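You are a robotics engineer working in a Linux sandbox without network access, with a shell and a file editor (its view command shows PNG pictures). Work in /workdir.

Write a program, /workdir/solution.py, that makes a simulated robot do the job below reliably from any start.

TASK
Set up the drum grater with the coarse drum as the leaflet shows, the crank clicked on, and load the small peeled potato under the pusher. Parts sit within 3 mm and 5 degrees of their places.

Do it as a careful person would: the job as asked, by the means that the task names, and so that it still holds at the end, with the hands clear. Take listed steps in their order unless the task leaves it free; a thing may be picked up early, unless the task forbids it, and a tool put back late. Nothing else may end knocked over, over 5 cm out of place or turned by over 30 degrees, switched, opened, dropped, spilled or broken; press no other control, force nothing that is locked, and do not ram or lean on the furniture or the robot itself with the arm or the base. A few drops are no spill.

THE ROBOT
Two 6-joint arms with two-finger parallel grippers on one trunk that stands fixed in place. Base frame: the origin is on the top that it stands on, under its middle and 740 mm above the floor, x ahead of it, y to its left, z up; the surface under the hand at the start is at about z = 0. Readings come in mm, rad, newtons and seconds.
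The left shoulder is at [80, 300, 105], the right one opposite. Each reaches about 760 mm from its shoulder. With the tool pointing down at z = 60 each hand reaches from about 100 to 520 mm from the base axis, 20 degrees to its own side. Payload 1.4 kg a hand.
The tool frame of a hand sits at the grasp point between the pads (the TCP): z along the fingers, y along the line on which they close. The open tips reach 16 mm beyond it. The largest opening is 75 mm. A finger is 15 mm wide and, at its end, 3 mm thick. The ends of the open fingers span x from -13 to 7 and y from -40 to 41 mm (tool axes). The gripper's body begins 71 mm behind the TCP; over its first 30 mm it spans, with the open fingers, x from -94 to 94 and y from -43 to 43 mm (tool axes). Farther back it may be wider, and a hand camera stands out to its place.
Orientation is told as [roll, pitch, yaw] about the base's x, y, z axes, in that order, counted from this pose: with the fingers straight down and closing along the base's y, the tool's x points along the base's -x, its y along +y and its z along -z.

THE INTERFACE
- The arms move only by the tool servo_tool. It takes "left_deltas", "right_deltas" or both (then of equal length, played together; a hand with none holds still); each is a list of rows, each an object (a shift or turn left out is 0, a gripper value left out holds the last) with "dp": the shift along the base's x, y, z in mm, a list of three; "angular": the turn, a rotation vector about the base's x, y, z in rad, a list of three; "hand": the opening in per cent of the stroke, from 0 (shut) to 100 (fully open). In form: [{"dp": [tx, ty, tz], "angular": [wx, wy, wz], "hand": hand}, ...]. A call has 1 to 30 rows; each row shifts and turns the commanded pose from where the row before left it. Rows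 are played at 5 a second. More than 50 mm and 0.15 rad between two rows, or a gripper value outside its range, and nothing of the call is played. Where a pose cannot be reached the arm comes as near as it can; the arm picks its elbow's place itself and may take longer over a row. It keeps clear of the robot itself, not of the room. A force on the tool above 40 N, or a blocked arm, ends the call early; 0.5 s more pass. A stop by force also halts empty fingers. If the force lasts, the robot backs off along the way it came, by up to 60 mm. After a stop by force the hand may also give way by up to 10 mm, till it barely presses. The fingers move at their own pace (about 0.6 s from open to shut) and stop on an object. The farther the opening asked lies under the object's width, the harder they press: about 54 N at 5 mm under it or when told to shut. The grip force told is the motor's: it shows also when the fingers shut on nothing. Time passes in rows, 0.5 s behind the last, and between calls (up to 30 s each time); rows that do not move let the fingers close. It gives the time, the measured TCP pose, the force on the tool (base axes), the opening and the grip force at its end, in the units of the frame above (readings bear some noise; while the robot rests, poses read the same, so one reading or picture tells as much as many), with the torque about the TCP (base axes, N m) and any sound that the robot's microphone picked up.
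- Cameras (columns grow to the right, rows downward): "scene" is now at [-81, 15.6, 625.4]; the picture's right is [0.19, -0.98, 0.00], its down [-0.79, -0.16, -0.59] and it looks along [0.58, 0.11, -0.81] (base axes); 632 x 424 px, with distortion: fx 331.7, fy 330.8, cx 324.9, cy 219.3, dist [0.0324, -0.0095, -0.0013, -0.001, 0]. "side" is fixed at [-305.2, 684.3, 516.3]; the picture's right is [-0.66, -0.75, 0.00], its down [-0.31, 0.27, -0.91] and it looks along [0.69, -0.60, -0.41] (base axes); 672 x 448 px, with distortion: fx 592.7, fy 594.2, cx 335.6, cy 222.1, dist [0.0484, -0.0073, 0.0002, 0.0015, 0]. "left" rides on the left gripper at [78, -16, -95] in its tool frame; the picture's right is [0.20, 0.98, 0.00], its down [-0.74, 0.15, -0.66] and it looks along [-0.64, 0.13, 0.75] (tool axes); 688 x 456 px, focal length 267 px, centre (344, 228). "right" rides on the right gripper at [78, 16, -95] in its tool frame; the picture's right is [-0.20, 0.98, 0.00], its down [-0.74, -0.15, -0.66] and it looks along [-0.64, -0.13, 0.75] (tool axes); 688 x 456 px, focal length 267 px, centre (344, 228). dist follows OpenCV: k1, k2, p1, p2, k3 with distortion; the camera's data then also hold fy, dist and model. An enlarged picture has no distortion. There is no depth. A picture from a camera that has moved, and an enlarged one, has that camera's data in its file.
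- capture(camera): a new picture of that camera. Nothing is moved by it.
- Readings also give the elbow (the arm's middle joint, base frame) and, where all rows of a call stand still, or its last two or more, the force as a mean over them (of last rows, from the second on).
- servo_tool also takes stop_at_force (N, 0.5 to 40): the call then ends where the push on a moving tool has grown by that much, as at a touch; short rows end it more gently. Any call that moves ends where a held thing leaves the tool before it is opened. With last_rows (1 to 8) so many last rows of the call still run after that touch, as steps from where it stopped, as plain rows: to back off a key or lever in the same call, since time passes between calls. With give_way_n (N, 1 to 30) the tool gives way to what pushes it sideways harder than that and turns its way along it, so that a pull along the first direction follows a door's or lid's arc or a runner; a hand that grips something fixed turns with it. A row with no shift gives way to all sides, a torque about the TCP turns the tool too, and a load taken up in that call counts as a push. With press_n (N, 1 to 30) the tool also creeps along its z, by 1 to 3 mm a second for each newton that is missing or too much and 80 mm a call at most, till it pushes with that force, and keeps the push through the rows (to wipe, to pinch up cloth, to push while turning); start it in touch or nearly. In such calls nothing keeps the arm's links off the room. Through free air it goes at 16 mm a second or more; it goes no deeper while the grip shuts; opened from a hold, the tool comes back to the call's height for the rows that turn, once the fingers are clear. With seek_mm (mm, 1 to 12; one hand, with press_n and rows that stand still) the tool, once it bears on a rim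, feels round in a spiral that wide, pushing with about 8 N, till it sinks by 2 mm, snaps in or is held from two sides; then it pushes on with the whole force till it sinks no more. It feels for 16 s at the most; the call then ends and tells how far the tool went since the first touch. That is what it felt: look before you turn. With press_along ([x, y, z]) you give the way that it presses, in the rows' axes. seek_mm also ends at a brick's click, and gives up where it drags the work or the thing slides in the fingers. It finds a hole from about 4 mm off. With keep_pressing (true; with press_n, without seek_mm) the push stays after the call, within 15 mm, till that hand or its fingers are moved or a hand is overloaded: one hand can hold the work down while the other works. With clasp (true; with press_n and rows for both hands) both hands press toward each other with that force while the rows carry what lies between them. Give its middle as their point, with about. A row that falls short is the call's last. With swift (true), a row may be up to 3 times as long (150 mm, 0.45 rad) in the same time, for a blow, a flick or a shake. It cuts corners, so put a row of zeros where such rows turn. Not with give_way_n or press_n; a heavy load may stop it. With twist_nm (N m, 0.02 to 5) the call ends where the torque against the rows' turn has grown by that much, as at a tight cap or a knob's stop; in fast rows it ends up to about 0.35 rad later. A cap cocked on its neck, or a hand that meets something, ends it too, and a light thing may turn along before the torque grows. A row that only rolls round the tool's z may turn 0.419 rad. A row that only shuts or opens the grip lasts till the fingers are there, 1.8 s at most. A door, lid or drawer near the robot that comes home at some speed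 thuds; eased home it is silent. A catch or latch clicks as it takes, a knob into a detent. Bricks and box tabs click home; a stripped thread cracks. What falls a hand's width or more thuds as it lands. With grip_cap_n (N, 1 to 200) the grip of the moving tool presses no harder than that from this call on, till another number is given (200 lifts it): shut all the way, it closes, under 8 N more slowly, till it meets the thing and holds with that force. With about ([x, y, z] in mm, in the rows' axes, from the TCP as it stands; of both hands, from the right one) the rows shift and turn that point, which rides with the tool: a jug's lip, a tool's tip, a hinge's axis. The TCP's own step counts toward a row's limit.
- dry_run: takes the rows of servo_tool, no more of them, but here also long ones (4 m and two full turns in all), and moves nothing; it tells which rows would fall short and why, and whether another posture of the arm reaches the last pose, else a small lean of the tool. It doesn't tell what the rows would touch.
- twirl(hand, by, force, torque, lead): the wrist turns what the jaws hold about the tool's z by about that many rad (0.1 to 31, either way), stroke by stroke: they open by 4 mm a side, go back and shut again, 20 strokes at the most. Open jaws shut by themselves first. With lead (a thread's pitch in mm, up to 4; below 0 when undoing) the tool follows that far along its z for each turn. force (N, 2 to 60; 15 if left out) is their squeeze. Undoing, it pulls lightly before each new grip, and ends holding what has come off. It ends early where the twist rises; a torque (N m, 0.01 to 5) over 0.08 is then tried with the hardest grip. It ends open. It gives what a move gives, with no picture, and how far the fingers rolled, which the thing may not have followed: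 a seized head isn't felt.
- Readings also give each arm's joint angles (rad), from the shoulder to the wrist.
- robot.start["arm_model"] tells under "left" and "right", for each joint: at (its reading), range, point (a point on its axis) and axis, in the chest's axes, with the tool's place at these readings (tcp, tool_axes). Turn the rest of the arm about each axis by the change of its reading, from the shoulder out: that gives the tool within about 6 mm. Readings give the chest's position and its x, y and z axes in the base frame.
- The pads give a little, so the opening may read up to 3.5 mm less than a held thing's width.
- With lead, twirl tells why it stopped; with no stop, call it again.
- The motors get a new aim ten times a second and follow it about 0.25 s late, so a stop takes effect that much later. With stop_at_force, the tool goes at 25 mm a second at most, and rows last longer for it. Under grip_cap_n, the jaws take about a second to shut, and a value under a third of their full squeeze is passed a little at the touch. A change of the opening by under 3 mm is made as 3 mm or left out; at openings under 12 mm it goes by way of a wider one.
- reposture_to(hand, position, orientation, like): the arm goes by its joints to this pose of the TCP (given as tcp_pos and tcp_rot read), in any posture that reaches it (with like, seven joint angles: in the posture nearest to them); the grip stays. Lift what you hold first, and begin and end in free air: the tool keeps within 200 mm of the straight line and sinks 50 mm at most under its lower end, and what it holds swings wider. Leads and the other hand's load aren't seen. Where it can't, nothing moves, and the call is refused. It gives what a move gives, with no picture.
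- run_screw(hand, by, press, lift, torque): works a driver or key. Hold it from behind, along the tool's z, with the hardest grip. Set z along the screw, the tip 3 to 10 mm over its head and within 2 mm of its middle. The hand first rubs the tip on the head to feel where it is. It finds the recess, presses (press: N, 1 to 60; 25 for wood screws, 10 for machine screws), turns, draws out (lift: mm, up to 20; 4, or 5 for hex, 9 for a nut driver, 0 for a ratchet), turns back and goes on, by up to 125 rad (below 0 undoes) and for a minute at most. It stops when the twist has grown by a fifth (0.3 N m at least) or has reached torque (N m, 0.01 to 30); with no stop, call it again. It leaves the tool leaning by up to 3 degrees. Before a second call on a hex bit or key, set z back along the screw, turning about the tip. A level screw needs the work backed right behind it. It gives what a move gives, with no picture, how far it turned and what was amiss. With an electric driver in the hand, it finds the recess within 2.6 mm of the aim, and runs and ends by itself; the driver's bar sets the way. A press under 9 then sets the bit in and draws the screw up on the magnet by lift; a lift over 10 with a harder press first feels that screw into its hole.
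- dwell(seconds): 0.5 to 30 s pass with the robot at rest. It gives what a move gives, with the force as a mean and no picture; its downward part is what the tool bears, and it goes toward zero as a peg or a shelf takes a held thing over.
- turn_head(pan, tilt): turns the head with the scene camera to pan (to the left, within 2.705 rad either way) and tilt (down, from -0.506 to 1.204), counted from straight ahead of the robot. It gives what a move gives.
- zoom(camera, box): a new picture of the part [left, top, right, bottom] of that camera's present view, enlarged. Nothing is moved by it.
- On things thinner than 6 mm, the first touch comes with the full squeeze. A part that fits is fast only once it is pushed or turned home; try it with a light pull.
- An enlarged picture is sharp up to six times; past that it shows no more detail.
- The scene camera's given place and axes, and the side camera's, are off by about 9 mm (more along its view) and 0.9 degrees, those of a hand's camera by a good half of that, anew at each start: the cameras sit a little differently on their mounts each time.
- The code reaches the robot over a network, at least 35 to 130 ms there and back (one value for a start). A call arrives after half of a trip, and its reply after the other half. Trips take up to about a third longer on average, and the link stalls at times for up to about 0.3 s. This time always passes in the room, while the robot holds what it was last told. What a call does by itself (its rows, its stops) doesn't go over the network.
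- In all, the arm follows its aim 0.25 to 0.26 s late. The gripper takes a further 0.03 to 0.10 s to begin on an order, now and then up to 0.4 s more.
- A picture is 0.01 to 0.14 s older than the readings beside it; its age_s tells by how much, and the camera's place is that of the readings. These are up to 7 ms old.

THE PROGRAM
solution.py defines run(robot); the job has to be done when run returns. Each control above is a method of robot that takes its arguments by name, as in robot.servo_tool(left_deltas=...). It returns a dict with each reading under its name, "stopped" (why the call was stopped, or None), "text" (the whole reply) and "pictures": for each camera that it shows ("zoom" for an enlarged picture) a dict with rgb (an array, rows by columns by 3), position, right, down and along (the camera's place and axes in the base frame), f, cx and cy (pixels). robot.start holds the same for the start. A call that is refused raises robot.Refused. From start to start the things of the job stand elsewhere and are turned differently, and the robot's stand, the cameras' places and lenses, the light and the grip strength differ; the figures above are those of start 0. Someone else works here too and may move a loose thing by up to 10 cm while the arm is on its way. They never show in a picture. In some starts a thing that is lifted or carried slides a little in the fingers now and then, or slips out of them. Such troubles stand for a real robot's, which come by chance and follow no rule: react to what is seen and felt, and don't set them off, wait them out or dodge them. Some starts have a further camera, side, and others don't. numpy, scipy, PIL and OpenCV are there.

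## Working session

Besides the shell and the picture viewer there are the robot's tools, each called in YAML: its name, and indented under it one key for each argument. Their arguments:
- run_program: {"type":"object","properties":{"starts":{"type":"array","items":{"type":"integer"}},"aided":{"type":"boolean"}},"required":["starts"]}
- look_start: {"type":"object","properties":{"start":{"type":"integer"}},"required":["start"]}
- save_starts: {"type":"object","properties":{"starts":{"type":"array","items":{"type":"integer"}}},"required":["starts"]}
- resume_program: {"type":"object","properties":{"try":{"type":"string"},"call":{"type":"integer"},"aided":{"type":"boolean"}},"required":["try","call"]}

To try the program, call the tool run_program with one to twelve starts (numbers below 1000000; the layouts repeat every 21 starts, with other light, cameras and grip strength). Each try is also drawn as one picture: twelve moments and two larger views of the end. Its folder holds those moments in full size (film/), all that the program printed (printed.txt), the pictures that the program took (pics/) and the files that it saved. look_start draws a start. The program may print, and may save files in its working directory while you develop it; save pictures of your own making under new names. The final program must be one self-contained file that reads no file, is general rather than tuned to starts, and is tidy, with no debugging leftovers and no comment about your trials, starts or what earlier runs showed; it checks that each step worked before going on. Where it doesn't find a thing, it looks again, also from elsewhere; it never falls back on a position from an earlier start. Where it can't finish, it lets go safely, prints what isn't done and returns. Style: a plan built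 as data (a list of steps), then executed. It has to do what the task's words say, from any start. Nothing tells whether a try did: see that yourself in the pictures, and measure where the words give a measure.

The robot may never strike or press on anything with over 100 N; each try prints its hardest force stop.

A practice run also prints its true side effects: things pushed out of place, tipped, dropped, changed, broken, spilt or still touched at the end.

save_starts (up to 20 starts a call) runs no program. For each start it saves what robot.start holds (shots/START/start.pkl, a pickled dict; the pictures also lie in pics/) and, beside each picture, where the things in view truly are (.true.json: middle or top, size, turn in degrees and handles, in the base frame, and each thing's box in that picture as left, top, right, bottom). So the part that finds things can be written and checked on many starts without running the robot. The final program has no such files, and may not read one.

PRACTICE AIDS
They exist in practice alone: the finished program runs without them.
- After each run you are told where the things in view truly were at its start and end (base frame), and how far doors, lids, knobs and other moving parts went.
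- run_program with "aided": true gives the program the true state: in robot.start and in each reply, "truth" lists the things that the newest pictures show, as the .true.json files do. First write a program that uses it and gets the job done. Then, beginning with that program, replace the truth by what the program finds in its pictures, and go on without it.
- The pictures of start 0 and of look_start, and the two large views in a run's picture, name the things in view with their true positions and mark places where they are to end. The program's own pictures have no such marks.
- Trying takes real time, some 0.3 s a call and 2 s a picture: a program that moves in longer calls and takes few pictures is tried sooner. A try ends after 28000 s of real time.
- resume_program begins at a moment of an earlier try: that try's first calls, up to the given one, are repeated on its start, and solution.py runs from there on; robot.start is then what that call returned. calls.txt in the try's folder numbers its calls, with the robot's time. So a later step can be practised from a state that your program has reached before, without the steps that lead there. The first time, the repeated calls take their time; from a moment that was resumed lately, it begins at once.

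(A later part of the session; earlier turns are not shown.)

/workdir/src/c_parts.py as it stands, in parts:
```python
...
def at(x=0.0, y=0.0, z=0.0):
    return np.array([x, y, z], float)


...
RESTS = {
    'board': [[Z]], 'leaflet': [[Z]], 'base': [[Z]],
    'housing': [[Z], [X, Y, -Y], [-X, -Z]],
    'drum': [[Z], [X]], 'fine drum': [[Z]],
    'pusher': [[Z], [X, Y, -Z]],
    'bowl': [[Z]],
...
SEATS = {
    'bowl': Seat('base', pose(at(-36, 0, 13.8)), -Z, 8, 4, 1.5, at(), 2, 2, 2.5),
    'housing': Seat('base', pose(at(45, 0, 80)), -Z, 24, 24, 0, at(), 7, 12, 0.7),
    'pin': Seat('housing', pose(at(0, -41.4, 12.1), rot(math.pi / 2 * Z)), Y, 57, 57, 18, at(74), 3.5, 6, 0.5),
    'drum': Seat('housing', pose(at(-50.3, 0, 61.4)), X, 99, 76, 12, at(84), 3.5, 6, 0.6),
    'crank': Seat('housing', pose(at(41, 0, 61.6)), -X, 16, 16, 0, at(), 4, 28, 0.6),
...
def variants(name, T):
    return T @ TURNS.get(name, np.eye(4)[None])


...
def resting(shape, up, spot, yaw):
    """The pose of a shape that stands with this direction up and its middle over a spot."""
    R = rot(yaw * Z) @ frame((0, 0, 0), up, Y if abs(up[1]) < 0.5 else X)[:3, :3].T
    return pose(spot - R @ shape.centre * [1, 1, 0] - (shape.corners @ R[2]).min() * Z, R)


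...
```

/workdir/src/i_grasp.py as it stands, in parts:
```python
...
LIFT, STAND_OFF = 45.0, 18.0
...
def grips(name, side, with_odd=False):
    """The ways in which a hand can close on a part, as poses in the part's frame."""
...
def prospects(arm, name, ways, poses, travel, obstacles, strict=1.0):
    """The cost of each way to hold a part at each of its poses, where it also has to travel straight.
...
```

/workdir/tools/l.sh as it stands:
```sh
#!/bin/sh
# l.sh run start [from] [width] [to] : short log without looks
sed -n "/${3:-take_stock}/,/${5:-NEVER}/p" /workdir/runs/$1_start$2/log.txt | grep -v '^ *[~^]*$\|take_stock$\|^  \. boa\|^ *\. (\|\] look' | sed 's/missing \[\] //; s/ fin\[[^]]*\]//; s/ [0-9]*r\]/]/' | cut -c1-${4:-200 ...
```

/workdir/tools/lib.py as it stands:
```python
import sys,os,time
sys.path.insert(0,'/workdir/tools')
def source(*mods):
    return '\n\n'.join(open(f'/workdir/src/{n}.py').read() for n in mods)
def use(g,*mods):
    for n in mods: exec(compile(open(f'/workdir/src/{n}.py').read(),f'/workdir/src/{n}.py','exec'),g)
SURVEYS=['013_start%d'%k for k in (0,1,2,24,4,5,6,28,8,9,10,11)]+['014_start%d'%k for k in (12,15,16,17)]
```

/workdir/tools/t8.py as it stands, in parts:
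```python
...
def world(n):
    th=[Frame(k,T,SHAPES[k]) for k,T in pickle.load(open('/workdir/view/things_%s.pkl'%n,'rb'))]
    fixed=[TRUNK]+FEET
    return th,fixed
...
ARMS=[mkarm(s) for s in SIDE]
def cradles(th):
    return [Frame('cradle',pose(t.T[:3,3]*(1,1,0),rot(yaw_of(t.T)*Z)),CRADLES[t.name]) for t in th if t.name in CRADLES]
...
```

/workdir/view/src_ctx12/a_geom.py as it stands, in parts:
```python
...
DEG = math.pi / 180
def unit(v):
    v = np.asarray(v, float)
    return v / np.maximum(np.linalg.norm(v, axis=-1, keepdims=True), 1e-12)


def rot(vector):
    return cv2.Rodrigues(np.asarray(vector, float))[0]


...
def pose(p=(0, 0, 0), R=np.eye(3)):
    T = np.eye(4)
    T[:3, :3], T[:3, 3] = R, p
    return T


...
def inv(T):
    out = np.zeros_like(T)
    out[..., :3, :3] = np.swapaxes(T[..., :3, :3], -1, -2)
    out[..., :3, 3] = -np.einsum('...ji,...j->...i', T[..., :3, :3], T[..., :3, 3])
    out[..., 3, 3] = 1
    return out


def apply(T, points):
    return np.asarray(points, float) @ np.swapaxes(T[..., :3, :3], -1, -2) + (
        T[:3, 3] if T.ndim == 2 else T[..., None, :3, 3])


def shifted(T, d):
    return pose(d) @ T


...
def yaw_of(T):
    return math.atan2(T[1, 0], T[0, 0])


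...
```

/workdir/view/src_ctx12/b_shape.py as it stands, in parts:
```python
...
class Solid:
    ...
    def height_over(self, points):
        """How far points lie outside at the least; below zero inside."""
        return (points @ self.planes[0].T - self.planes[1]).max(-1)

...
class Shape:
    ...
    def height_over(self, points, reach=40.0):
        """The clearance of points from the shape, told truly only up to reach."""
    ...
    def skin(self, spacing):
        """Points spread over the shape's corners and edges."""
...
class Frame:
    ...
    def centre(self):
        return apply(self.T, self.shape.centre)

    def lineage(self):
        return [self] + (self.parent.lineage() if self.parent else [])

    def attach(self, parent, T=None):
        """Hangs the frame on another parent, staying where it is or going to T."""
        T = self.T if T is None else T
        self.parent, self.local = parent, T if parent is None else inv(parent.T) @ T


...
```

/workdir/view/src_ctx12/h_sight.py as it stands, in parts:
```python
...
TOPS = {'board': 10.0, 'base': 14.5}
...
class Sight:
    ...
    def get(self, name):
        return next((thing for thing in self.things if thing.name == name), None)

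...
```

```bash
cd /workdir/tools; cat > t44.py <<'EOF'
import re,glob,collections
R=collections.defaultdict(list)
for r in sorted(glob.glob('/workdir/runs/0*_start*')):
    if r.split('/')[-1][:3] < '028' or r.split('/')[-1][:3] in ('031','032','034','036','037'): continue
    try: L=open(r+'/log.txt').read()
    except: continue
    for m in re.finditer(r'\] insert \w+(.*?)(\] let_go|TROUBLE[^\n]*)',L,flags=re.S):
        part=re.findall(r'\] (?:fit|slide_on_crank) (\w+)',L[:m.start()])[-1]
        n=len(re.findall(r' left -?[\d.]+',m.group(1)))
        if n: R[part].append(str(n)+('' if 'let_go' in m.group(2) else 'x'))
for k,v in R.items(): print(k,' '.join(v))
EOF
python t44.py; ./l.sh 038 69 | cut -c1-250 | grep -v "^ *\. off" | sed -n 1,75p
```

```text
bowl 1 1 1 1 1 1 1 1 1 1 1 1 1 1 1 1 1 1 1 1 1 1 1 1 1 1 1 1
housing 1 1 1 1 1 1 1 1 1 1 1 1 1 1 1 1 1 1 1 1 1 1 1 1 1 1
pin 1 1 1 5 1 1 1 1 2 1 4 1 1 1 2 1 1 1 1 1 1 1 4 1 1 1
drum 1 1 2 1 1 1 1 1 1 1 1 1 1 1 2 1 1 1 4 1 1 1 1 1 1 1
crank 1 1 1 1 1 1 1 1 1 1 1 1 1 1 1 1 1 1 1 1 1 1 1 1
potato 1 1 1 1 1 1 1 1 1 1 1 1 1 1 1 1 1 1 1 1 1 1 1 1
pusher 1 1 2 1 2x 1 1 1 2 1 1 1 2 1 2 1 2 3 2 10x 1 1 1
  . alike 8:3 alike 22:4
  [25 14s] survey 1 bas[280,-124,52] hou[413,-216,32] bow[356,196,34] dru[253,67,39] pus[386,-473,47] pot[163,200,22] cra[247,-453,21] pin[231,-330,32]
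[25 14s] fit bowl
  . [1.3 1.4 1.3 1.3]
  [25 14s] pick left bowl grip([48.  0. 36.] w2 back63)
    . opening 4.4
  . seat 1.3
  [58 79s] insert left
  [82 102s] let_go left base
  [100 122s] survey 13 bas[280,-124,52] hou[413,-216,32] bow<0.0 1.4> dru[253,67,39] pus[386,-473,47] pot[163,200,22] cra[247,-453,21] pin[231,-330,32]
[100 122s] fit housing
  . [ 3.4  3.5 13.4  inf]
  [100 122s] pick right housing grip([  0.   0. 110.] w58 back66)
    . alike 3:0
    . alike 21:0
    . opening 57.6 alike 17:0
  . seat inf seat inf
  [128 165s] TROUBLE the housing lies askew in the fingers
  [128 165s] withdraw right
    . opening 58.5
  [131 198s] set_aside right
    [131 198s] put_down right 
      . alike 6:0
      [144 217s] let_go right
  [160 235s] survey 20 bas[280,-124,52] bow<0.0 1.3> dru[253,67,39] pus[386,-473,47] pot[163,200,22] cra[247,-453,21] pin[231,-330,32] hou[414,-217,32]
[160 235s] fit housing
  . [ 4.1  8.5 13.3  inf]
  [160 235s] pick right housing grip([  0.   0. 110.] w58 back66)
    . alike 3:0
    . opening 57.6 alike 7:1
  . pass 15.4
  [180 283s] hand_over right  grip([  0.   0. 140.] w54 back63)
    [185 293s] TROUBLE the housing is not where it was
  [185 293s] withdraw right
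    . opening 58.3
  [188 303s] set_aside right
    [188 303s] put_down right 
      . alike 3:0
      [200 324s] let_go right
  [216 342s] survey 28 bas[280,-124,52] bow<0.0 1.3> dru[253,67,39] pus[386,-473,47] pot[163,200,22] cra[247,-453,21] pin[231,-330,32] hou[418,-216,32]
[216 342s] fit housing
  . [ 4.1  8.5 13.3  inf]
  [216 342s] pick right housing grip([  0.   0. 110.] w58 back66)
    . alike 17:0
    . opening 57.6 alike 8:0
  . pass 15.0
  [241 397s] hand_over right  grip([  0.   0. 140.] w54 back63)
    . alike 10:1
    . alike 15:1
    . alike 18:2
    . opening 53.6
    [267 432s] let_go right left hand
    . alike 15:1
  . seat 4.9
  [276 450s] insert left
    . watch 0.81 of 24 alike 27:2
  [316 493s] let_go left base
  [337 523s] survey 44 bas[280,-124,52] bow<0.0 1.3> dru[253,67,39] pus[386,-473,47] pot[163,200,22] cra[247,-453,21] pin[231,-330,32] hou<0.0 0.4>
[337 523s] fit pin
  . [ 3.3  3.3 12.4  inf]
  [337 523s] pick right pin grip([60.  0.  0.] w7 back48)
    . opening 5.8
  . pass 12.3
  [357 556s] hand_over right  grip([6. 0. 0.] w18 back48)
    . opening 16.5
    [393 602s] let_go right left hand
  . seat 20.6
  [400 614s] insert left
    . watch 0.81 of 31
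  [447 668s] let_go left housing
  [469 703s] survey 59 bas[280,-124,52] bow<0.0 1.4> dru[253,67,39] pus[386,-473,47] pot[163,200,22] cra[247,-453,21] pin<18.0 1.0> hou<-0.2 0.5>
[469 703s] push_home pin
  [469 703s] bear_on pin
  [499 741s] push right pin 6
    . 30.3~0.0/0/1 24.5~1.9/0/1 18.7~2.0/0/2 13.1~1.2/0/3 9.2~2.6/0/4 8.9~3.5/1/5 8.8~3.7/2/5 8.9~4.1/3/7 8.8~5.0/4/5 8.3~5.8/5/9 8.0~5.9/5/8
```

```bash
cd /workdir/tools; cat > t45.py <<'EOF'
# Monte Carlo: can a dropped part be gripped?  python t45.py parts count
from t8 import *
import collections
LAY='0 1 2 4 6 8 9 10 11 12 15 16 17 24 28'.split()
def level(th,spot):
    return max([TOPS[t.name] for t in th if t.name in TOPS and t.shape.height_over(apply(inv(t.T),[at(*spot[:2],5)]))[0]<0],default=0.0)
def drops(name,count,seed=0):
    rng=np.random.default_rng(seed)
    for n in LAY:
        th,fixed=world(n); get=lambda k:[t for t in th if t.name==k][0]
        fixed+=cradles(th); y=np.mean([t.T[1,3] for t in th if t.name=='board'])
        get('base').local=pose((max(275,min(get('base').T[0,3],335)),y,0),rot(-Z*math.pi/2))
        for k,seat in SEATS.items():
            if k==name: break
            get(k).attach(get(seat.on),get(seat.on).T@seat.local)
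        thing=get(name); origin=thing.centre.copy(); goal=(get(SEATS[name].on).T@SEATS[name].local)[:3,3]
        others=[t for t in th if t is not thing]+fixed; solid=[o for o in others if o.name!='board']
        for c in range(count):
            for _ in range(50):
                t=0 if rng.random()<0.5 else rng.uniform(0,0.7)
                a=origin+t*(goal-origin); b=a+rng.normal(0,45,3)
                ups=[u for us in RESTS[name][:2] for u in us]; up=unit(ups[rng.integers(len(ups))]); yaw=rng.uniform(0,6.28)
                ok=None
                for s in np.linspace(0,1,16):
                    p=a+s*(b-a); T=resting(thing.shape,up,at(*p[:2],0),yaw)
                    pts=apply(T,thing.shape.skin(10))
                    T=shifted(T,max(level(th,T@np.append(thing.shape.centre,1)),0)*Z)
                    pts=apply(T,thing.shape.skin(10))
                    if min(o.shape.height_over(apply(inv(o.T),pts)).min() for o in solid)>0: ok=T
                    elif ok is not None: break
                if ok is not None: break
            if ok is None: continue
            thing.local=ok
            yield n,thing,others,up
def best(thing,obs,strict=0.3):
    return min(prospects(arm,thing.name,grips(thing.name,arm.side,True),variants(thing.name,thing.T),LIFT*Z,obs,strict).min() for arm in ARMS)
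if __name__=='__main__':
  for name in sys.argv[1].split(','):
    t0=time.time(); C=collections.Counter()
    for n,thing,obs,up in drops(name,int(sys.argv[2])):
        C['all']+=1
        if np.isfinite(best(thing,obs)): continue
        near=[o for o in obs if np.linalg.norm(o.centre-thing.centre)<o.shape.radius+200] if 0 else obs
        helps=[o.name for o in obs if o.name not in ('board','trunk') and np.linalg.norm((o.T[:3,3]-thing.centre)[:2])<330 and np.isfinite(best(thing,[p for p in obs if o not in p.lineage()]))]
        kind='part' if any(h in SEATS and not [o for o in obs if o.name==h][0].parent for h in helps) else 'fixed' if helps else 'many' if np.isfinite(best(thing,[o for o in obs if o.name=='board'])) else 'reach'
        C[kind]+=1
        if os.environ.get('V'): print('  ',n,name,np.round(thing.centre),np.round(up,1),round(yaw_of(thing.T)/DEG),kind,helps,flush=True)
    print(name,dict(C),'%.0fs'%(time.time()-t0),flush=True)
EOF
export OMP_NUM_THREADS=1; (V=1 timeout 560 python t45.py housing,bowl,potato 6 > /tmp/a.txt 2>&1 &); V=1 timeout 560 python t45.py crank,pusher,pin,drum 6 > /tmp/b.txt 2>&1; cat /tmp/a.txt /tmp/b.txt
```

```text
   9 housing [ 434. -197.   42.] [-0. -1. -0.] -116 part ['pusher']
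housing {'all': 90, 'part': 1} 14s
bowl {'all': 90} 43s
potato {'all': 90} 281s
crank {'all': 90} 23s
pusher {'all': 90} 11s
   1 pin [ 218. -228.    7.] [-0.1  0.   1. ] 166 fixed ['base', 'housing', 'right foot']
   6 pin [ 296. -253.    7.] [-0.1  0.   1. ] 32 fixed ['base', 'housing']
   12 pin [ 185. -302.    7.] [-0.1  0.   1. ] -149 reach []
   24 pin [ 155. -304.    7.] [-0.1  0.   1. ] 156 reach []
pin {'all': 90, 'fixed': 2, 'reach': 2} 357s
drum {'all': 90} 50s
```

```bash
cd /workdir; cat src/dev_d2.py; ls -d runs/03[1247]*; for r in runs/034*; do echo $r; grep "CYCLE\|TRUTH" $r/log.txt | cut -c1-210; done; grep -n "class Bowl" -A32 src/b_shape.py
```

```text
ORDER=['crank','pusher','pin','drum','housing','crank','bowl','potato','pin','pusher','drum','housing']
TRUE={'crank':'grater crank','pusher':'potato pusher','pin':'locking pin','drum':'coarse grating drum','housing':'grater housing','bowl':'small steel bowl','potato':'small peeled potato'}
GONE=set(); LIMIT=2400; EACH=2
_missing=Sight.missing
Sight.missing=lambda self:[n for n in _missing(self) if n not in GONE and n in WANT]
WANT=set(['base',*SEATS])
def parent_pose(job,name):
    T=job.sight['base'].T
    return T if SEATS[name].on=='base' else T@SEATS['housing'].local
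def itinerary(self,thing,strict):
    obstacles={arm:self.obstacles(arm,thing) for arm in self.arms.values()}
    return Itinerary(thing,parent_pose(self,thing.name),obstacles,lambda:self.free_spots(thing),strict)
Job.itinerary=itinerary
def drop(job,arm,rng):
    thing=arm.held; ends,extra,back=goals(thing.name,parent_pose(job,thing.name))
    cost=prospects(arm,thing.name,[job.as_held(arm)],ends,back,job.obstacles(arm),0.3)[:,0]+extra
    q=arm.solve(shifted(ends[cost.argmin()],back)@inv(thing.local))
    path=Space(arm,job.obstacles(arm)).route(arm.q,q) or [arm.q]
    left=int(rng.integers(2,22))
    for k,posture in enumerate(path):
        P=arm.along_joints(posture)
        if len(P)<=left and k<len(path)-1: job.body.play({arm:P}); left-=len(P); continue
        rows=[dict(r) for r in arm.rows(P[:min(left+2,int(0.8*len(P))+1)],NO_WRENCH)]
        rows[max(0,len(rows)-2)]['hand']=min(100,(arm.opening+25)/0.75)
        for i in range(0,len(rows),30): job.body.note(job.body.robot.servo_tool(**{arm.side+'_deltas':rows[i:i+30]}))
        break
    say('DROPPED',thing.name,np.round(thing.centre))
    job.body.note(job.body.robot.servo_tool(**{arm.side+'_deltas':[{'hand':100},{},{},{},{}]}))
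    arm.held=None; arm.tried=[]; arm.shy=0; job.sight.forget(thing); job.grips.pop(arm,None); job.exits.pop(arm,None)
def run(robot):
    rng=np.random.default_rng(int(abs(robot.start['left_tcp_pos'][0]*1000+robot.start['right_tcp_pos'][2]*10)))
    job=Job(robot); job.unfold(); job.take_stock()
    if not job.base_stands('base'): succeeds(job.set_base,'base')
    first=int(rng.integers(len(ORDER)))
    for name in (ORDER*3)[first:]:
        if name in GONE: continue
        if robot.t>LIMIT: break
        WANT.clear(); WANT.update(['base',name])
        for k in range(EACH+1):
            t0,got=robot.t,[]
            for n in range(6):
                succeeds(job.take_stock)
                t=robot.truth.get(TRUE[name],{}); th=job.sight.get(name)
                say('TRUTH',name,t.get('centre'),t.get('tilt'),'seen',th and np.round(th.centre),'up',th and np.round(th.T[2,:3],2),th and round(th.support,2))
                if succeeds(job.free_hands,name) and succeeds(lambda:got.append(job.fetch(name))): break
            say('CYCLE',name,k,'tries',n+1,'ok' if got else 'FAILED','%.0fs'%(robot.t-t0))
            if not got: GONE.add(name); break
            if k<EACH: succeeds(drop,job,got[0],rng)
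            else: job.goes=0; succeeds(job.set_aside,got[0])
print=lambda *a:None
runs/031_start13
runs/031_start14
runs/031_start16
runs/031_start17
runs/031_start19
runs/032_start16
runs/034_start0
runs/034_start1
runs/034_start2
runs/034_start41
runs/034_start8
runs/037_start64
runs/034_start0
[85 118s 277r] TRUTH housing [433.0, -146.0, 88.0] 0 seen [ 434. -147.   88.] up [-0.  0.  1.] 0.77
[104 151s 323r] CYCLE housing 0 tries 1 ok 33s
[119 167s 360r] TRUTH housing [392.0, -30.0, 78.0] 0 seen [391. -30.  78.] up [0. 0. 1.] 0.68
[142 206s 406r] CYCLE housing 1 tries 1 ok 49s
[158 223s 451r] TRUTH housing [460.0, 15.0, 31.0] 90 seen [459.  15.  32.] up [-0.01 -1.   -0.01] 0.67
[216 335s 614r] CYCLE housing 2 tries 1 ok 123s
[246 369s 677r] TRUTH crank [313.0, -271.0, 21.0] 90 seen [ 313. -271.   21.] up [-0.01  1.   -0.01] 0.55
[270 416s 746r] CYCLE crank 0 tries 1 ok 47s
[285 434s 795r] TRUTH crank [290.0, -149.0, 29.0] 110 seen [ 290. -149.   28.] up [-0.34 -0.85 -0.4 ] 0.63
[316 502s 895r] TRUTH crank [290.0, -149.0, 29.0] 110 seen [ 291. -149.   27.] up [-0.33 -0.85 -0.4 ] 0.62
[339 557s 959r] CYCLE crank 1 tries 2 ok 132s
[354 576s 1002r] TRUTH crank [281.0, -158.0, 26.0] 143 seen [ 280. -158.   26.] up [-0.82 -0.28 -0.51] 0.59
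[384 634s 1070r] CYCLE crank 2 tries 1 ok 72s
[411 665s 1136r] TRUTH bowl [406.0, 346.0, 35.0] 0 seen [407. 347.  34.] up [0.01 0.01 1.  ] 0.76
[434 706s 1181r] CYCLE bowl 0 tries 1 ok 41s
[448 720s 1226r] TRUTH bowl [490.0, 318.0, 49.0] 40 seen [492. 319.  46.] up [-0.45  0.46  0.76] 0.8
[466 764s 1268r] CYCLE bowl 1 tries 1 ok 52s
[480 779s 1312r] TRUTH bowl [475.0, 266.0, 35.0] 20 seen [  33. -533.   53.] up [ 0.55 -0.52 -0.66] 0.56
[490 779s 1337r] TRUTH bowl [475.0, 266.0, 35.0] 20 seen [  33. -533.   53.] up [ 0.55 -0.52 -0.66] 0.56
[500 779s 1349r] TRUTH bowl [475.0, 266.0, 35.0] 20 seen [  44. -534.   53.] up [ 0.55 -0.52 -0.65] 0.56
[510 779s 1360r] TRUTH bowl [475.0, 266.0, 35.0] 20 seen [  44. -534.   53.] up [ 0.55 -0.52 -0.65] 0.56
[520 779s 1372r] TRUTH bowl [475.0, 266.0, 35.0] 20 seen [  44. -534.   53.] up [ 0.55 -0.52 -0.65] 0.56
[530 779s 1384r] TRUTH bowl [475.0, 266.0, 35.0] 20 seen [  44. -534.   53.] up [ 0.55 -0.52 -0.65] 0.56
[530 779s 1384r] CYCLE bowl 2 tries 6 FAILED 8s
[540 779s 1397r] TRUTH potato [190.0, 336.0, 20.0] 140 seen [190. 336.  22.] up [ 0.03 -0.01  1.  ] 0.63
[562 852s 1440r] CYCLE potato 0 tries 1 ok 74s
[576 865s 1463r] TRUTH potato [196.0, 338.0, 20.0] 140 seen [196. 338.  22.] up [ 0.02 -0.01  1.  ] 0.64
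[596 894s 1502r] CYCLE potato 1 tries 1 ok 36s
[610 906s 1524r] TRUTH potato [198.0, 339.0, 20.0] 140 seen [197. 338.  22.] up [0.03 0.   1.  ] 0.64
[629 936s 1563r] CYCLE potato 2 tries 1 ok 36s
[714 1074s 1725r] TRUTH pin [243.0, -165.0, 20.0] 71 seen None up None None
[778 1170s 1843r] TRUTH pin [243.0, -165.0, 20.0] 71 seen None up None None
[846 1306s 2100r] TRUTH pin [243.0, -165.0, 20.0] 71 seen None up None None
[910 1402s 2213r] TRUTH pin [243.0, -165.0, 20.0] 71 seen None up None None
[976 1504s 2333r] TRUTH pin [243.0, -165.0, 20.0] 71 seen None up None None
[1041 1608s 2455r] TRUTH pin [243.0, -165.0, 20.0] 71 seen None up None None
[1041 1608s 2455r] CYCLE pin 0 tries 6 FAILED 646s
[1051 1608s 2466r] TRUTH pusher [405.0, -291.0, 47.0] 0 seen [ 404. -292.   47.] up [ 0.01 -0.    1.  ] 0.62
[1078 1647s 2514r] CYCLE pusher 0 tries 1 ok 38s
[1092 1660s 2551r] TRUTH pusher [328.0, -307.0, 36.0] 85 seen [ 328. -307.   36.] up [-0.   1.   0.1] 0.49
[1160 1768s 2701r] CYCLE pusher 1 tries 1 ok 117s
[1175 1787s 2736r] TRUTH pusher [472.0, 64.0, 28.0] 85 seen [472.  64.  28.] up [1.   0.01 0.1 ] 0.71
[1194 1828s 2774r] CYCLE pusher 2 tries 1 ok 52s
[1220 1859s 2822r] TRUTH drum [304.0, 219.0, 41.0] 90 seen [304. 218.  39.] up [-0.    0.06  1.  ] 0.64
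[1243 1898s 2871r] CYCLE drum 0 tries 1 ok 40s
[1258 1917s 2904r] TRUTH drum [352.0, 104.0, 38.0] 81 seen [351. 104.  37.] up [0.16 0.01 0.99] 0.59
[1286 1962s 2949r] CYCLE drum 1 tries 1 ok 56s
[1301 1980s 2977r] TRUTH drum [406.0, -22.0, 28.0] 92 seen [406. -22.  28.] up [-0.05  0.06  1.  ] 0.67
[1322 2014s 3013r] CYCLE drum 2 tries 1 ok 47s
[1352 2046s 3061r] TRUTH housing [139.0, -109.0, 78.0] 0 seen [ 138. -109.   78.] up [0. 0. 1.] 0.7
[1374 2083s 3095r] CYCLE housing 0 tries 1 ok 36s
[1390 2101s 3137r] TRUTH housing [85.0, -144.0, 31.0] 90 seen [  83. -144.   32.] up [ 0. -1.  0.] 0.78
[1423 2169s 3201r] TRUTH housing [85.0, -144.0, 31.0] 90 seen [  83. -144.   32.] up [ 0.01 -1.    0.01] 0.78
[1455 2210s 3243r] TRUTH housing [85.0, -144.0, 31.0] 90 seen [  83. -144.   32.] up [ 0.   -1.    0.01] 0.78
[1489 2260s 3297r] CYCLE housing 1 tries 3 ok 171s
[1504 2289s 3354r] TRUTH housing [90.0, -138.0, 31.0] 90 seen [  88. -138.   32.] up [ 0. -1. -0.] 0.78
[1523 2342s 3407r] TRUTH housing [90.0, -138.0, 31.0] 90 seen [  88. -137.   33.] up [ 0. -1. -0.] 0.78
[1552 2390s 3465r] TRUTH housing [90.0, -138.0, 31.0] 90 seen [  88. -138.   32.] up [ 0. -1. -0.] 0.78
[1584 2439s 3520r] TRUTH housing [90.0, -138.0, 31.0] 90 seen [  88. -137.   32.] up [ 0.01 -1.    0.  ] 0.78
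[1616 2489s 3574r] TRUTH housing [90.0, -138.0, 31.0] 90 seen [  88. -137.   32.] up [ 0.01 -1.    0.  ] 0.78
[1626 2489s 3584r] TRUTH housing [90.0, -138.0, 31.0] 90 seen [  88. -137.   32.] up [ 0.01 -1.    0.  ] 0.78
[1626 2489s 3584r] CYCLE housing 2 tries 6 FAILED 219s
runs/034_start1
[89 124s 288r] TRUTH pusher [354.0, -474.0, 47.0] 0 seen [ 353. -474.   47.] up [-0.01  0.01  1.  ] 0.68
[126 170s 351r] CYCLE pusher 0 tries 1 ok 46s
[158 220s 429r] TRUTH pusher [278.0, -574.0, 26.0] 85 seen [ 278. -575.   27.] up [0.02 1.   0.09] 0.62
[215 305s 565r] CYCLE pusher 1 tries 1 ok 130s
[230 328s 617r] TRUTH pusher [447.0, -257.0, 36.0] 136 seen [ 445. -256.   40.] up [ 0.18 -0.66 -0.73] 0.56
[291 436s 785r] CYCLE pusher 2 tries 1 ok 123s
[319 472s 845r] TRUTH drum [253.0, 66.0, 41.0] 90 seen [254.  69.  38.] up [-0.06  0.07  1.  ] 0.63
[342 511s 896r] CYCLE drum 0 tries 1 ok 39s
[358 531s 939r] TRUTH drum [265.0, -19.0, 41.0] 89 seen [266. -18.  39.] up [-0.01 -0.08  1.  ] 0.63
[381 569s 986r] CYCLE drum 1 tries 1 ok 51s
[396 587s 1017r] TRUTH drum [430.0, -88.0, 28.0] 92 seen [431. -88.  28.] up [-0.04 -0.02  1.  ] 0.74
[416 619s 1057r] CYCLE drum 2 tries 1 ok 44s
[445 650s 1116r] TRUTH housing [378.0, -331.0, 88.0] 0 seen [ 379. -333.   88.] up [0. 0. 1.] 0.66
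[478 698s 1174r] CYCLE housing 0 tries 1 ok 48s
[494 720s 1226r] TRUTH housing [383.0, -395.0, 41.0] 90 seen [ 383. -395.   42.] up [ 0. -1.  0.] 0.82
[553 817s 1365r] CYCLE housing 1 tries 1 ok 113s
[568 833s 1414r] TRUTH housing [403.0, -282.0, 41.0] 90 seen [ 403. -282.   41.] up [-0. -1. -0.] 0.81
[630 937s 1561r] CYCLE housing 2 tries 1 ok 115s
[644 949s 1593r] TRUTH crank [246.0, -431.0, 21.0] 90 seen [ 244. -433.   21.] up [-0.01  1.   -0.01] 0.57
[656 955s 1611r] TRUTH crank [246.0, -431.0, 21.0] 90 seen [ 244. -433.   21.] up [-0.01  1.   -0.01] 0.57
[668 960s 1629r] TRUTH crank [246.0, -431.0, 21.0] 90 seen [ 244. -433.   21.] up [-0.01  1.   -0.01] 0.57
[680 965s 1646r] TRUTH crank [246.0, -431.0, 21.0] 90 seen [ 244. -433.   21.] up [-0.01  1.   -0.01] 0.57
[692 970s 1664r] TRUTH crank [246.0, -431.0, 21.0] 90 seen [ 244. -433.   21.] up [-0.01  1.   -0.01] 0.57
[704 975s 1681r] TRUTH crank [246.0, -431.0, 21.0] 90 seen [ 244. -433.   21.] up [-0.01  1.   -0.01] 0.57
[704 975s 1681r] CYCLE crank 0 tries 6 FAILED 38s
[716 980s 1698r] TRUTH pusher [122.0, 19.0, 28.0] 85 seen [121.  20.  28.] up [1.   0.01 0.09] 0.74
[728 984s 1715r] TRUTH pusher [122.0, 19.0, 28.0] 85 seen [121.  20.  28.] up [1.   0.01 0.09] 0.74
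[740 989s 1732r] TRUTH pusher [122.0, 19.0, 28.0] 85 seen [121.  20.  28.] up [1.   0.01 0.09] 0.74
[752 994s 1750r] TRUTH pusher [122.0, 19.0, 28.0] 85 seen [121.  20.  28.] up [1.   0.01 0.09] 0.74
[764 999s 1769r] TRUTH pusher [122.0, 19.0, 28.0] 85 seen [121.  20.  28.] up [1.   0.01 0.09] 0.74
[776 1004s 1785r] TRUTH pusher [122.0, 19.0, 28.0] 85 seen [121.  20.  28.] up [1.   0.01 0.09] 0.74
[776 1004s 1785r] CYCLE pusher 0 tries 6 FAILED 29s
[788 1009s 1801r] TRUTH pin [227.0, -311.0, 29.0] 74 seen [ 227. -311.   30.] up [0.3  0.09 0.95] 0.65
[800 1014s 1820r] TRUTH pin [227.0, -311.0, 29.0] 74 seen [ 227. -311.   30.] up [0.3  0.09 0.95] 0.65
[812 1018s 1839r] TRUTH pin [227.0, -311.0, 29.0] 74 seen [ 227. -311.   30.] up [0.3  0.09 0.95] 0.65
[824 1024s 1856r] TRUTH pin [227.0, -311.0, 29.0] 74 seen [ 227. -311.   30.] up [0.3  0.09 0.95] 0.65
[836 1028s 1874r] TRUTH pin [227.0, -311.0, 29.0] 74 seen [ 227. -311.   30.] up [0.3  0.09 0.95] 0.65
[848 1033s 1892r] TRUTH pin [227.0, -311.0, 29.0] 74 seen [ 227. -311.   30.] up [0.3  0.09 0.95] 0.65
[848 1033s 1892r] CYCLE pin 0 tries 6 FAILED 29s
[860 1038s 1909r] TRUTH drum [431.0, -88.0, 28.0] 92 seen [432. -87.  28.] up [-0.05 -0.06  1.  ] 0.73
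[872 1043s 2035r] TRUTH drum [431.0, -88.0, 28.0] 92 seen [432. -87.  28.] up [-0.05 -0.06  1.  ] 0.73
[884 1069s 2079r] TRUTH drum [431.0, -88.0, 28.0] 92 seen [432. -87.  28.] up [-0.05 -0.06  1.  ] 0.73
[896 1074s 2098r] TRUTH drum [431.0, -88.0, 28.0] 92 seen [432. -87.  28.] up [-0.05 -0.06  1.  ] 0.73
[908 1078s 2115r] TRUTH drum [431.0, -88.0, 28.0] 92 seen [432. -87.  28.] up [-0.05 -0.06  1.  ] 0.73
[920 1083s 2132r] TRUTH drum [431.0, -88.0, 28.0] 92 seen [432. -87.  28.] up [-0.05 -0.06  1.  ] 0.73
[920 1083s 2132r] CYCLE drum 0 tries 6 FAILED 50s
[932 1088s 2149r] TRUTH housing [221.0, 524.0, 292.0] 57 seen [220. 524. 294.] up [-0.84 -0.    0.55] 0.81
[932 1088s 2149r] CYCLE housing 0 tries 1 ok 5s
[946 1105s 2207r] TRUTH housing [256.0, 330.0, 33.0] 94 seen [256. 331.  33.] up [ 0.   -1.   -0.07] 0.68
[956 1105s 2246r] TRUTH housing [256.0, 330.0, 33.0] 94 seen [256. 331.  33.] up [ 0.   -1.   -0.07] 0.68
[966 1105s 2259r] TRUTH housing [256.0, 330.0, 33.0] 94 seen [256. 331.  33.] up [ 0.   -1.   -0.07] 0.68
[976 1105s 2271r] TRUTH housing [256.0, 330.0, 33.0] 94 seen [256. 331.  33.] up [ 0.   -1.   -0.07] 0.68
[986 1105s 2282r] TRUTH housing [256.0, 330.0, 33.0] 94 seen [256. 331.  33.] up [ 0.   -1.   -0.07] 0.68
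[996 1105s 2295r] TRUTH housing [256.0, 330.0, 33.0] 94 seen [256. 331.  33.] up [ 0.   -1.   -0.07] 0.68
[996 1105s 2295r] CYCLE housing 1 tries 6 FAILED 7s
[1006 1105s 2307r] TRUTH bowl [346.0, 182.0, 35.0] 0 seen [347. 183.  35.] up [0.03 0.01 1.  ] 0.79
[1042 1190s 2355r] CYCLE bowl 0 tries 1 ok 85s
[1056 1204s 2389r] TRUTH bowl [399.0, 277.0, 30.0] 11 seen [400. 278.  29.] up [ 0.   -0.17  0.99] 0.74
[1078 1237s 2430r] CYCLE bowl 1 tries 1 ok 41s
[1092 1250s 2466r] TRUTH bowl [414.0, 184.0, 35.0] 0 seen [415. 185.  34.] up [0.03 0.   1.  ] 0.78
[1115 1284s 2504r] CYCLE bowl 2 tries 1 ok 42s
[1142 1310s 2558r] TRUTH potato [149.0, 69.0, 23.0] 80 seen [149.  69.  22.] up [0.   0.06 1.  ] 0.7
[1167 1354s 2611r] CYCLE potato 0 tries 1 ok 44s
[1181 1371s 2637r] TRUTH potato [169.0, 32.0, 23.0] 86 seen [171.  32.  22.] up [ 0.02 -0.01  1.  ] 0.66
[1210 1414s 2689r] CYCLE potato 1 tries 1 ok 54s
[1225 1433s 2719r] TRUTH potato [248.0, -73.0, 36.0] 37 seen [247. -73.  38.] up [ 0.06 -0.01  1.  ] 0.72
[1243 1470s 2760r] CYCLE potato 2 tries 1 ok 49s
[1269 1499s 2803r] TRUTH bowl [414.0, 183.0, 35.0] 0 seen [415. 184.  34.] up [0.03 0.01 1.  ] 0.76
[1290 1529s 2839r] CYCLE bowl 0 tries 1 ok 30s
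[1304 1543s 2873r] TRUTH bowl [402.0, 189.0, 35.0] 0 seen [403. 190.  35.] up [0.03 0.   1.  ] 0.71
[1327 1577s 2908r] CYCLE bowl 1 tries 1 ok 42s
[1341 1590s 2932r] TRUTH bowl [417.0, 205.0, 35.0] 0 seen [427. 210.  25.] up [0.03 0.01 1.  ] 0.78
[1359 1620s 2965r] CYCLE bowl 2 tries 1 ok 37s
[1390 1648s 3034r] TRUTH potato [249.0, -73.0, 36.0] 37 seen [248. -73.  39.] up [ 0.09 -0.02  1.  ] 0.72
[1414 1710s 3090r] CYCLE potato 0 tries 1 ok 62s
[1428 1723s 3111r] TRUTH potato [264.0, -89.0, 36.0] 37 seen [263. -88.  38.] up [-0.03  0.01  1.  ] 0.73
[1453 1766s 3155r] CYCLE potato 1 tries 1 ok 51s
[1469 1785s 3183r] TRUTH potato [368.0, -37.0, 22.0] 33 seen [368. -37.  21.] up [-0.1   0.01  1.  ] 0.64
[1494 1823s 3227r] CYCLE potato 2 tries 1 ok 50s
runs/034_start2
[86 123s 285r] TRUTH crank [204.0, -288.0, 21.0] 90 seen [ 203. -291.   24.] up [0.22 0.97 0.11] 0.54
[106 162s 340r] TRUTH crank [204.0, -288.0, 21.0] 90 seen [ 203. -288.   21.] up [-0.01  1.   -0.  ] 0.54
[136 199s 392r] CYCLE crank 0 tries 2 ok 76s
[150 212s 432r] TRUTH crank [328.0, -278.0, 21.0] 90 seen [ 327. -280.   23.] up [-0.15 -0.98 -0.09] 0.51
[179 276s 521r] CYCLE crank 1 tries 1 ok 70s
[195 295s 565r] TRUTH crank [388.0, -335.0, 13.0] 106 seen [ 389. -337.   12.] up [-0.28  0.95 -0.12] 0.65
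[248 396s 762r] TRUTH crank [187.0, -404.0, 11.0] 90 seen [ 187. -404.   11.] up [-0.    1.   -0.01] 0.68
[273 429s 804r] CYCLE crank 2 tries 2 ok 141s
[299 453s 845r] TRUTH pusher [340.0, -385.0, 42.0] 10 seen [ 340. -385.   42.] up [ 0.12 -0.11  0.99] 0.75
[325 491s 891r] CYCLE pusher 0 tries 1 ok 38s
[340 506s 938r] TRUTH pusher [391.0, -252.0, 32.0] 84 seen [ 389. -251.   35.] up [0.98 0.18 0.12] 0.55
[374 580s 1033r] TRUTH pusher [392.0, -249.0, 32.0] 84 seen [ 392. -249.   32.] up [ 0.25 -0.96  0.12] 0.55
[392 604s 1065r] CYCLE pusher 1 tries 2 ok 105s
[424 669s 1173r] TRUTH pusher [392.0, -239.0, 35.0] 84 seen [ 390. -251.   39.] up [ 0.66 -0.57 -0.49] 0.47
[502 826s 1371r] TRUTH pusher [392.0, -239.0, 35.0] 84 seen None up None None
[570 976s 1561r] TRUTH pusher [392.0, -239.0, 35.0] 84 seen None up None None
[638 1122s 1754r] TRUTH pusher [392.0, -239.0, 35.0] 84 seen None up None None
runs/034_start41
[82 114s 219r] TRUTH pusher [380.0, -484.0, 47.0] 0 seen [ 379. -484.   47.] up [-0. -0.  1.] 0.72
[116 158s 271r] CYCLE pusher 0 tries 1 ok 44s
[187 314s 472r] TRUTH pusher [420.0, -382.0, 36.0] 85 seen None up None None
[255 462s 651r] TRUTH pusher [420.0, -382.0, 36.0] 85 seen None up None None
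[323 610s 836r] TRUTH pusher [420.0, -382.0, 36.0] 85 seen None up None None
[387 731s 997r] TRUTH pusher [420.0, -382.0, 36.0] 85 seen None up None None
runs/034_start8
[35 15s 165r] TRUTH crank [244.0, -441.0, 21.0] 90 seen [ 244. -441.   21.] up [-0.01  1.   -0.01] 0.66
[61 82s 216r] CYCLE crank 0 tries 1 ok 68s
[75 94s 241r] TRUTH crank [334.0, -378.0, 21.0] 90 seen [ 333. -379.   22.] up [-0.02 -1.    0.01] 0.68
[106 139s 299r] CYCLE crank 1 tries 1 ok 50s
[120 152s 326r] TRUTH crank [282.0, -396.0, 21.0] 90 seen [ 282. -397.   21.] up [-0.02 -1.   -0.01] 0.63
[202 272s 516r] CYCLE crank 2 tries 1 ok 127s
[229 301s 568r] TRUTH bowl [359.0, 184.0, 34.0] 0 seen [360. 185.  34.] up [0.02 0.   1.  ] 0.81
[256 337s 616r] CYCLE bowl 0 tries 1 ok 36s
[271 355s 673r] TRUTH bowl [413.0, 48.0, 52.0] 53 seen [ 72. 519.  50.] up [ 0.67  0.74 -0.01] 0.61
[291 402s 744r] TRUTH bowl [413.0, 48.0, 52.0] 53 seen [ 21. 522.  50.] up [0.63 0.78 0.01] 0.51
[311 444s 809r] TRUTH bowl [413.0, 48.0, 52.0] 53 seen [ 24. 525.  49.] up [0.67 0.74 0.01] 0.5
[331 489s 879r] TRUTH bowl [413.0, 48.0, 52.0] 53 seen [408.  44.  63.] up [ 0.54 -0.52 -0.66] 0.49
[341 489s 906r] TRUTH bowl [413.0, 48.0, 52.0] 53 seen [409.  44.  62.] up [ 0.54 -0.52 -0.66] 0.49
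[351 489s 922r] TRUTH bowl [413.0, 48.0, 52.0] 53 seen [409.  44.  62.] up [ 0.54 -0.52 -0.66] 0.49
[351 489s 922r] CYCLE bowl 1 tries 6 FAILED 144s
[361 489s 933r] TRUTH potato [171.0, 210.0, 20.0] 104 seen [171. 209.  22.] up [-0.02 -0.01  1.  ] 0.85
[387 566s 987r] CYCLE potato 0 tries 1 ok 77s
[401 582s 1015r] TRUTH potato [296.0, -125.0, 35.0] 77 seen [ 295. -126.   36.] up [ 0.04 -0.    1.  ] 0.85
[425 622s 1066r] CYCLE potato 1 tries 1 ok 49s
[441 642s 1100r] TRUTH potato [207.0, -25.0, 23.0] 98 seen [207. -26.  22.] up [ 0.05 -0.03  1.  ] 0.77
[472 688s 1154r] CYCLE potato 2 tries 1 ok 60s
[503 721s 1210r] TRUTH pin [223.0, -317.0, 27.0] 77 seen [ 223. -317.   29.] up [0.28 0.05 0.96] 0.54
[581 828s 1379r] CYCLE pin 0 tries 1 ok 107s
[596 847s 1410r] TRUTH pin [275.0, -121.0, 21.0] 96 seen [ 276. -121.   23.] up [-0.01  0.11  0.99] 0.63
[693 1011s 1663r] CYCLE pin 1 tries 1 ok 177s
[708 1029s 1695r] TRUTH pin [264.0, -121.0, 24.0] 95 seen [ 238. -136.   42.] up [-0.84  0.52  0.17] 0.66
[730 1074s 1755r] TRUTH pin [264.0, -121.0, 24.0] 95 seen [ 264. -119.   31.] up [ 0.13 -0.15  0.98] 0.53
[806 1235s 2132r] CYCLE pin 2 tries 2 ok 214s
[834 1263s 2184r] TRUTH pusher [397.0, -536.0, 42.0] 16 seen [ 397. -538.   42.] up [ 0.   -0.26  0.97] 0.64
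[858 1302s 2229r] CYCLE pusher 0 tries 1 ok 38s
[872 1312s 2255r] TRUTH pusher [421.0, -594.0, 26.0] 85 seen [ 421. -595.   26.] up [0.01 1.   0.08] 0.79
[957 1423s 2417r] CYCLE pusher 1 tries 1 ok 117s
[972 1442s 2466r] TRUTH pusher [363.0, -43.0, 28.0] 85 seen [363. -43.  29.] up [ 1.   -0.02  0.09] 0.58
[1031 1569s 2689r] TRUTH pusher [93.0, -128.0, 26.0] 85 seen [  92. -129.   27.] up [0.03 1.   0.06] 0.72
[1089 1674s 2844r] CYCLE pusher 2 tries 2 ok 245s
[1123 1717s 2902r] TRUTH drum [254.0, 58.0, 41.0] 90 seen [254.  59.  38.] up [-0.04  0.08  1.  ] 0.65
[1150 1761s 2949r] CYCLE drum 0 tries 1 ok 44s
[1166 1780s 2983r] TRUTH drum [294.0, -18.0, 36.0] 108 seen [298. -20.  25.] up [-0.26  0.1   0.96] 0.59
[1190 1824s 3028r] CYCLE drum 1 tries 1 ok 57s
[1204 1841s 3055r] TRUTH drum [340.0, -66.0, 28.0] 92 seen [340. -67.  28.] up [-0.05  0.01  1.  ] 0.71
[1228 1882s 3098r] CYCLE drum 2 tries 1 ok 52s
[1259 1918s 3150r] TRUTH housing [415.0, -128.0, 41.0] 90 seen [ 412. -127.   42.] up [1.   0.01 0.01] 0.71
[1326 2026s 3308r] CYCLE housing 0 tries 1 ok 108s
[1342 2048s 3359r] TRUTH housing [226.0, -32.0, 46.0] 87 seen [226. -32.  45.] up [0.01 1.   0.05] 0.75
[1419 2194s 3550r] CYCLE housing 1 tries 1 ok 160s
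[1435 2216s 3599r] TRUTH housing [217.0, -50.0, 62.0] 85 seen [216. -50.  63.] up [ 0.99 -0.06  0.08] 0.79
[1492 2326s 3756r] TRUTH housing [219.0, -47.0, 62.0] 85 seen [218. -47.  63.] up [ 1.   -0.05  0.09] 0.8
[1553 2438s 3923r] TRUTH housing [219.0, -29.0, 52.0] 99 seen [222. -29.  46.] up [ 0.99  0.08 -0.15] 0.57
[1612 2545s 4088r] TRUTH housing [219.0, -28.0, 52.0] 99 seen [222. -29.  46.] up [ 0.98  0.08 -0.16] 0.57
[1664 2649s 4257r] TRUTH housing [219.0, -27.0, 52.0] 99 seen [222. -27.  46.] up [ 0.99  0.07 -0.15] 0.58
[1718 2753s 4418r] TRUTH housing [218.0, -25.0, 52.0] 99 seen [221. -25.  46.] up [ 0.99  0.08 -0.15] 0.58
[1737 2802s 4472r] CYCLE housing 2 tries 6 FAILED 600s
145:class Bowl(Shape):
146-    """A round shape that is open at the top, so that a finger can reach in."""
147-
148-    def __init__(self, colour, profile):
149-        super().__init__(lathe(colour, profile))
150-        corners = np.array([(0, 0), *profile], float)
151-        self.wall = np.concatenate([np.linspace(a, b, 16) for a, b in zip(corners, corners[1:])])
152-
153-    def height_over(self, points, reach=40.0):
154-        out = np.full(len(points), reach)
155-        near = (np.abs(points - self.centre) < self.half + reach).all(1)
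156-        flat = np.column_stack([points[near, 2], np.hypot(points[near, 0], points[near, 1])])
157-        out[near] = np.minimum(cdist(flat, self.wall).min(1) - 1, reach)
158-        return out
159-
160-
161-class Balls:
162-    """A rough shape made of spheres."""
163-
164-    def __init__(self, centres, radii):
165-        self.centres, self.radii = centres, radii
166-
167-    def hides(self, eye, points):
168-        rays, to = points - eye, self.centres - eye
169-        t = np.clip(rays @ to.T / (rays ** 2).sum(1)[:, None], 0, 1)
170-        return (np.linalg.norm(t[..., None] * rays[:, None] - to, axis=-1) < self.radii).any(1)
171-
172-    def height_over(self, points, reach=40.0):
173-        return np.minimum((cdist(points, self.centres) - self.radii).min(1), reach)
174-
175-
176-class Frame:
177-    """A pose that is counted from a parent frame, or from the robot's base."""
```

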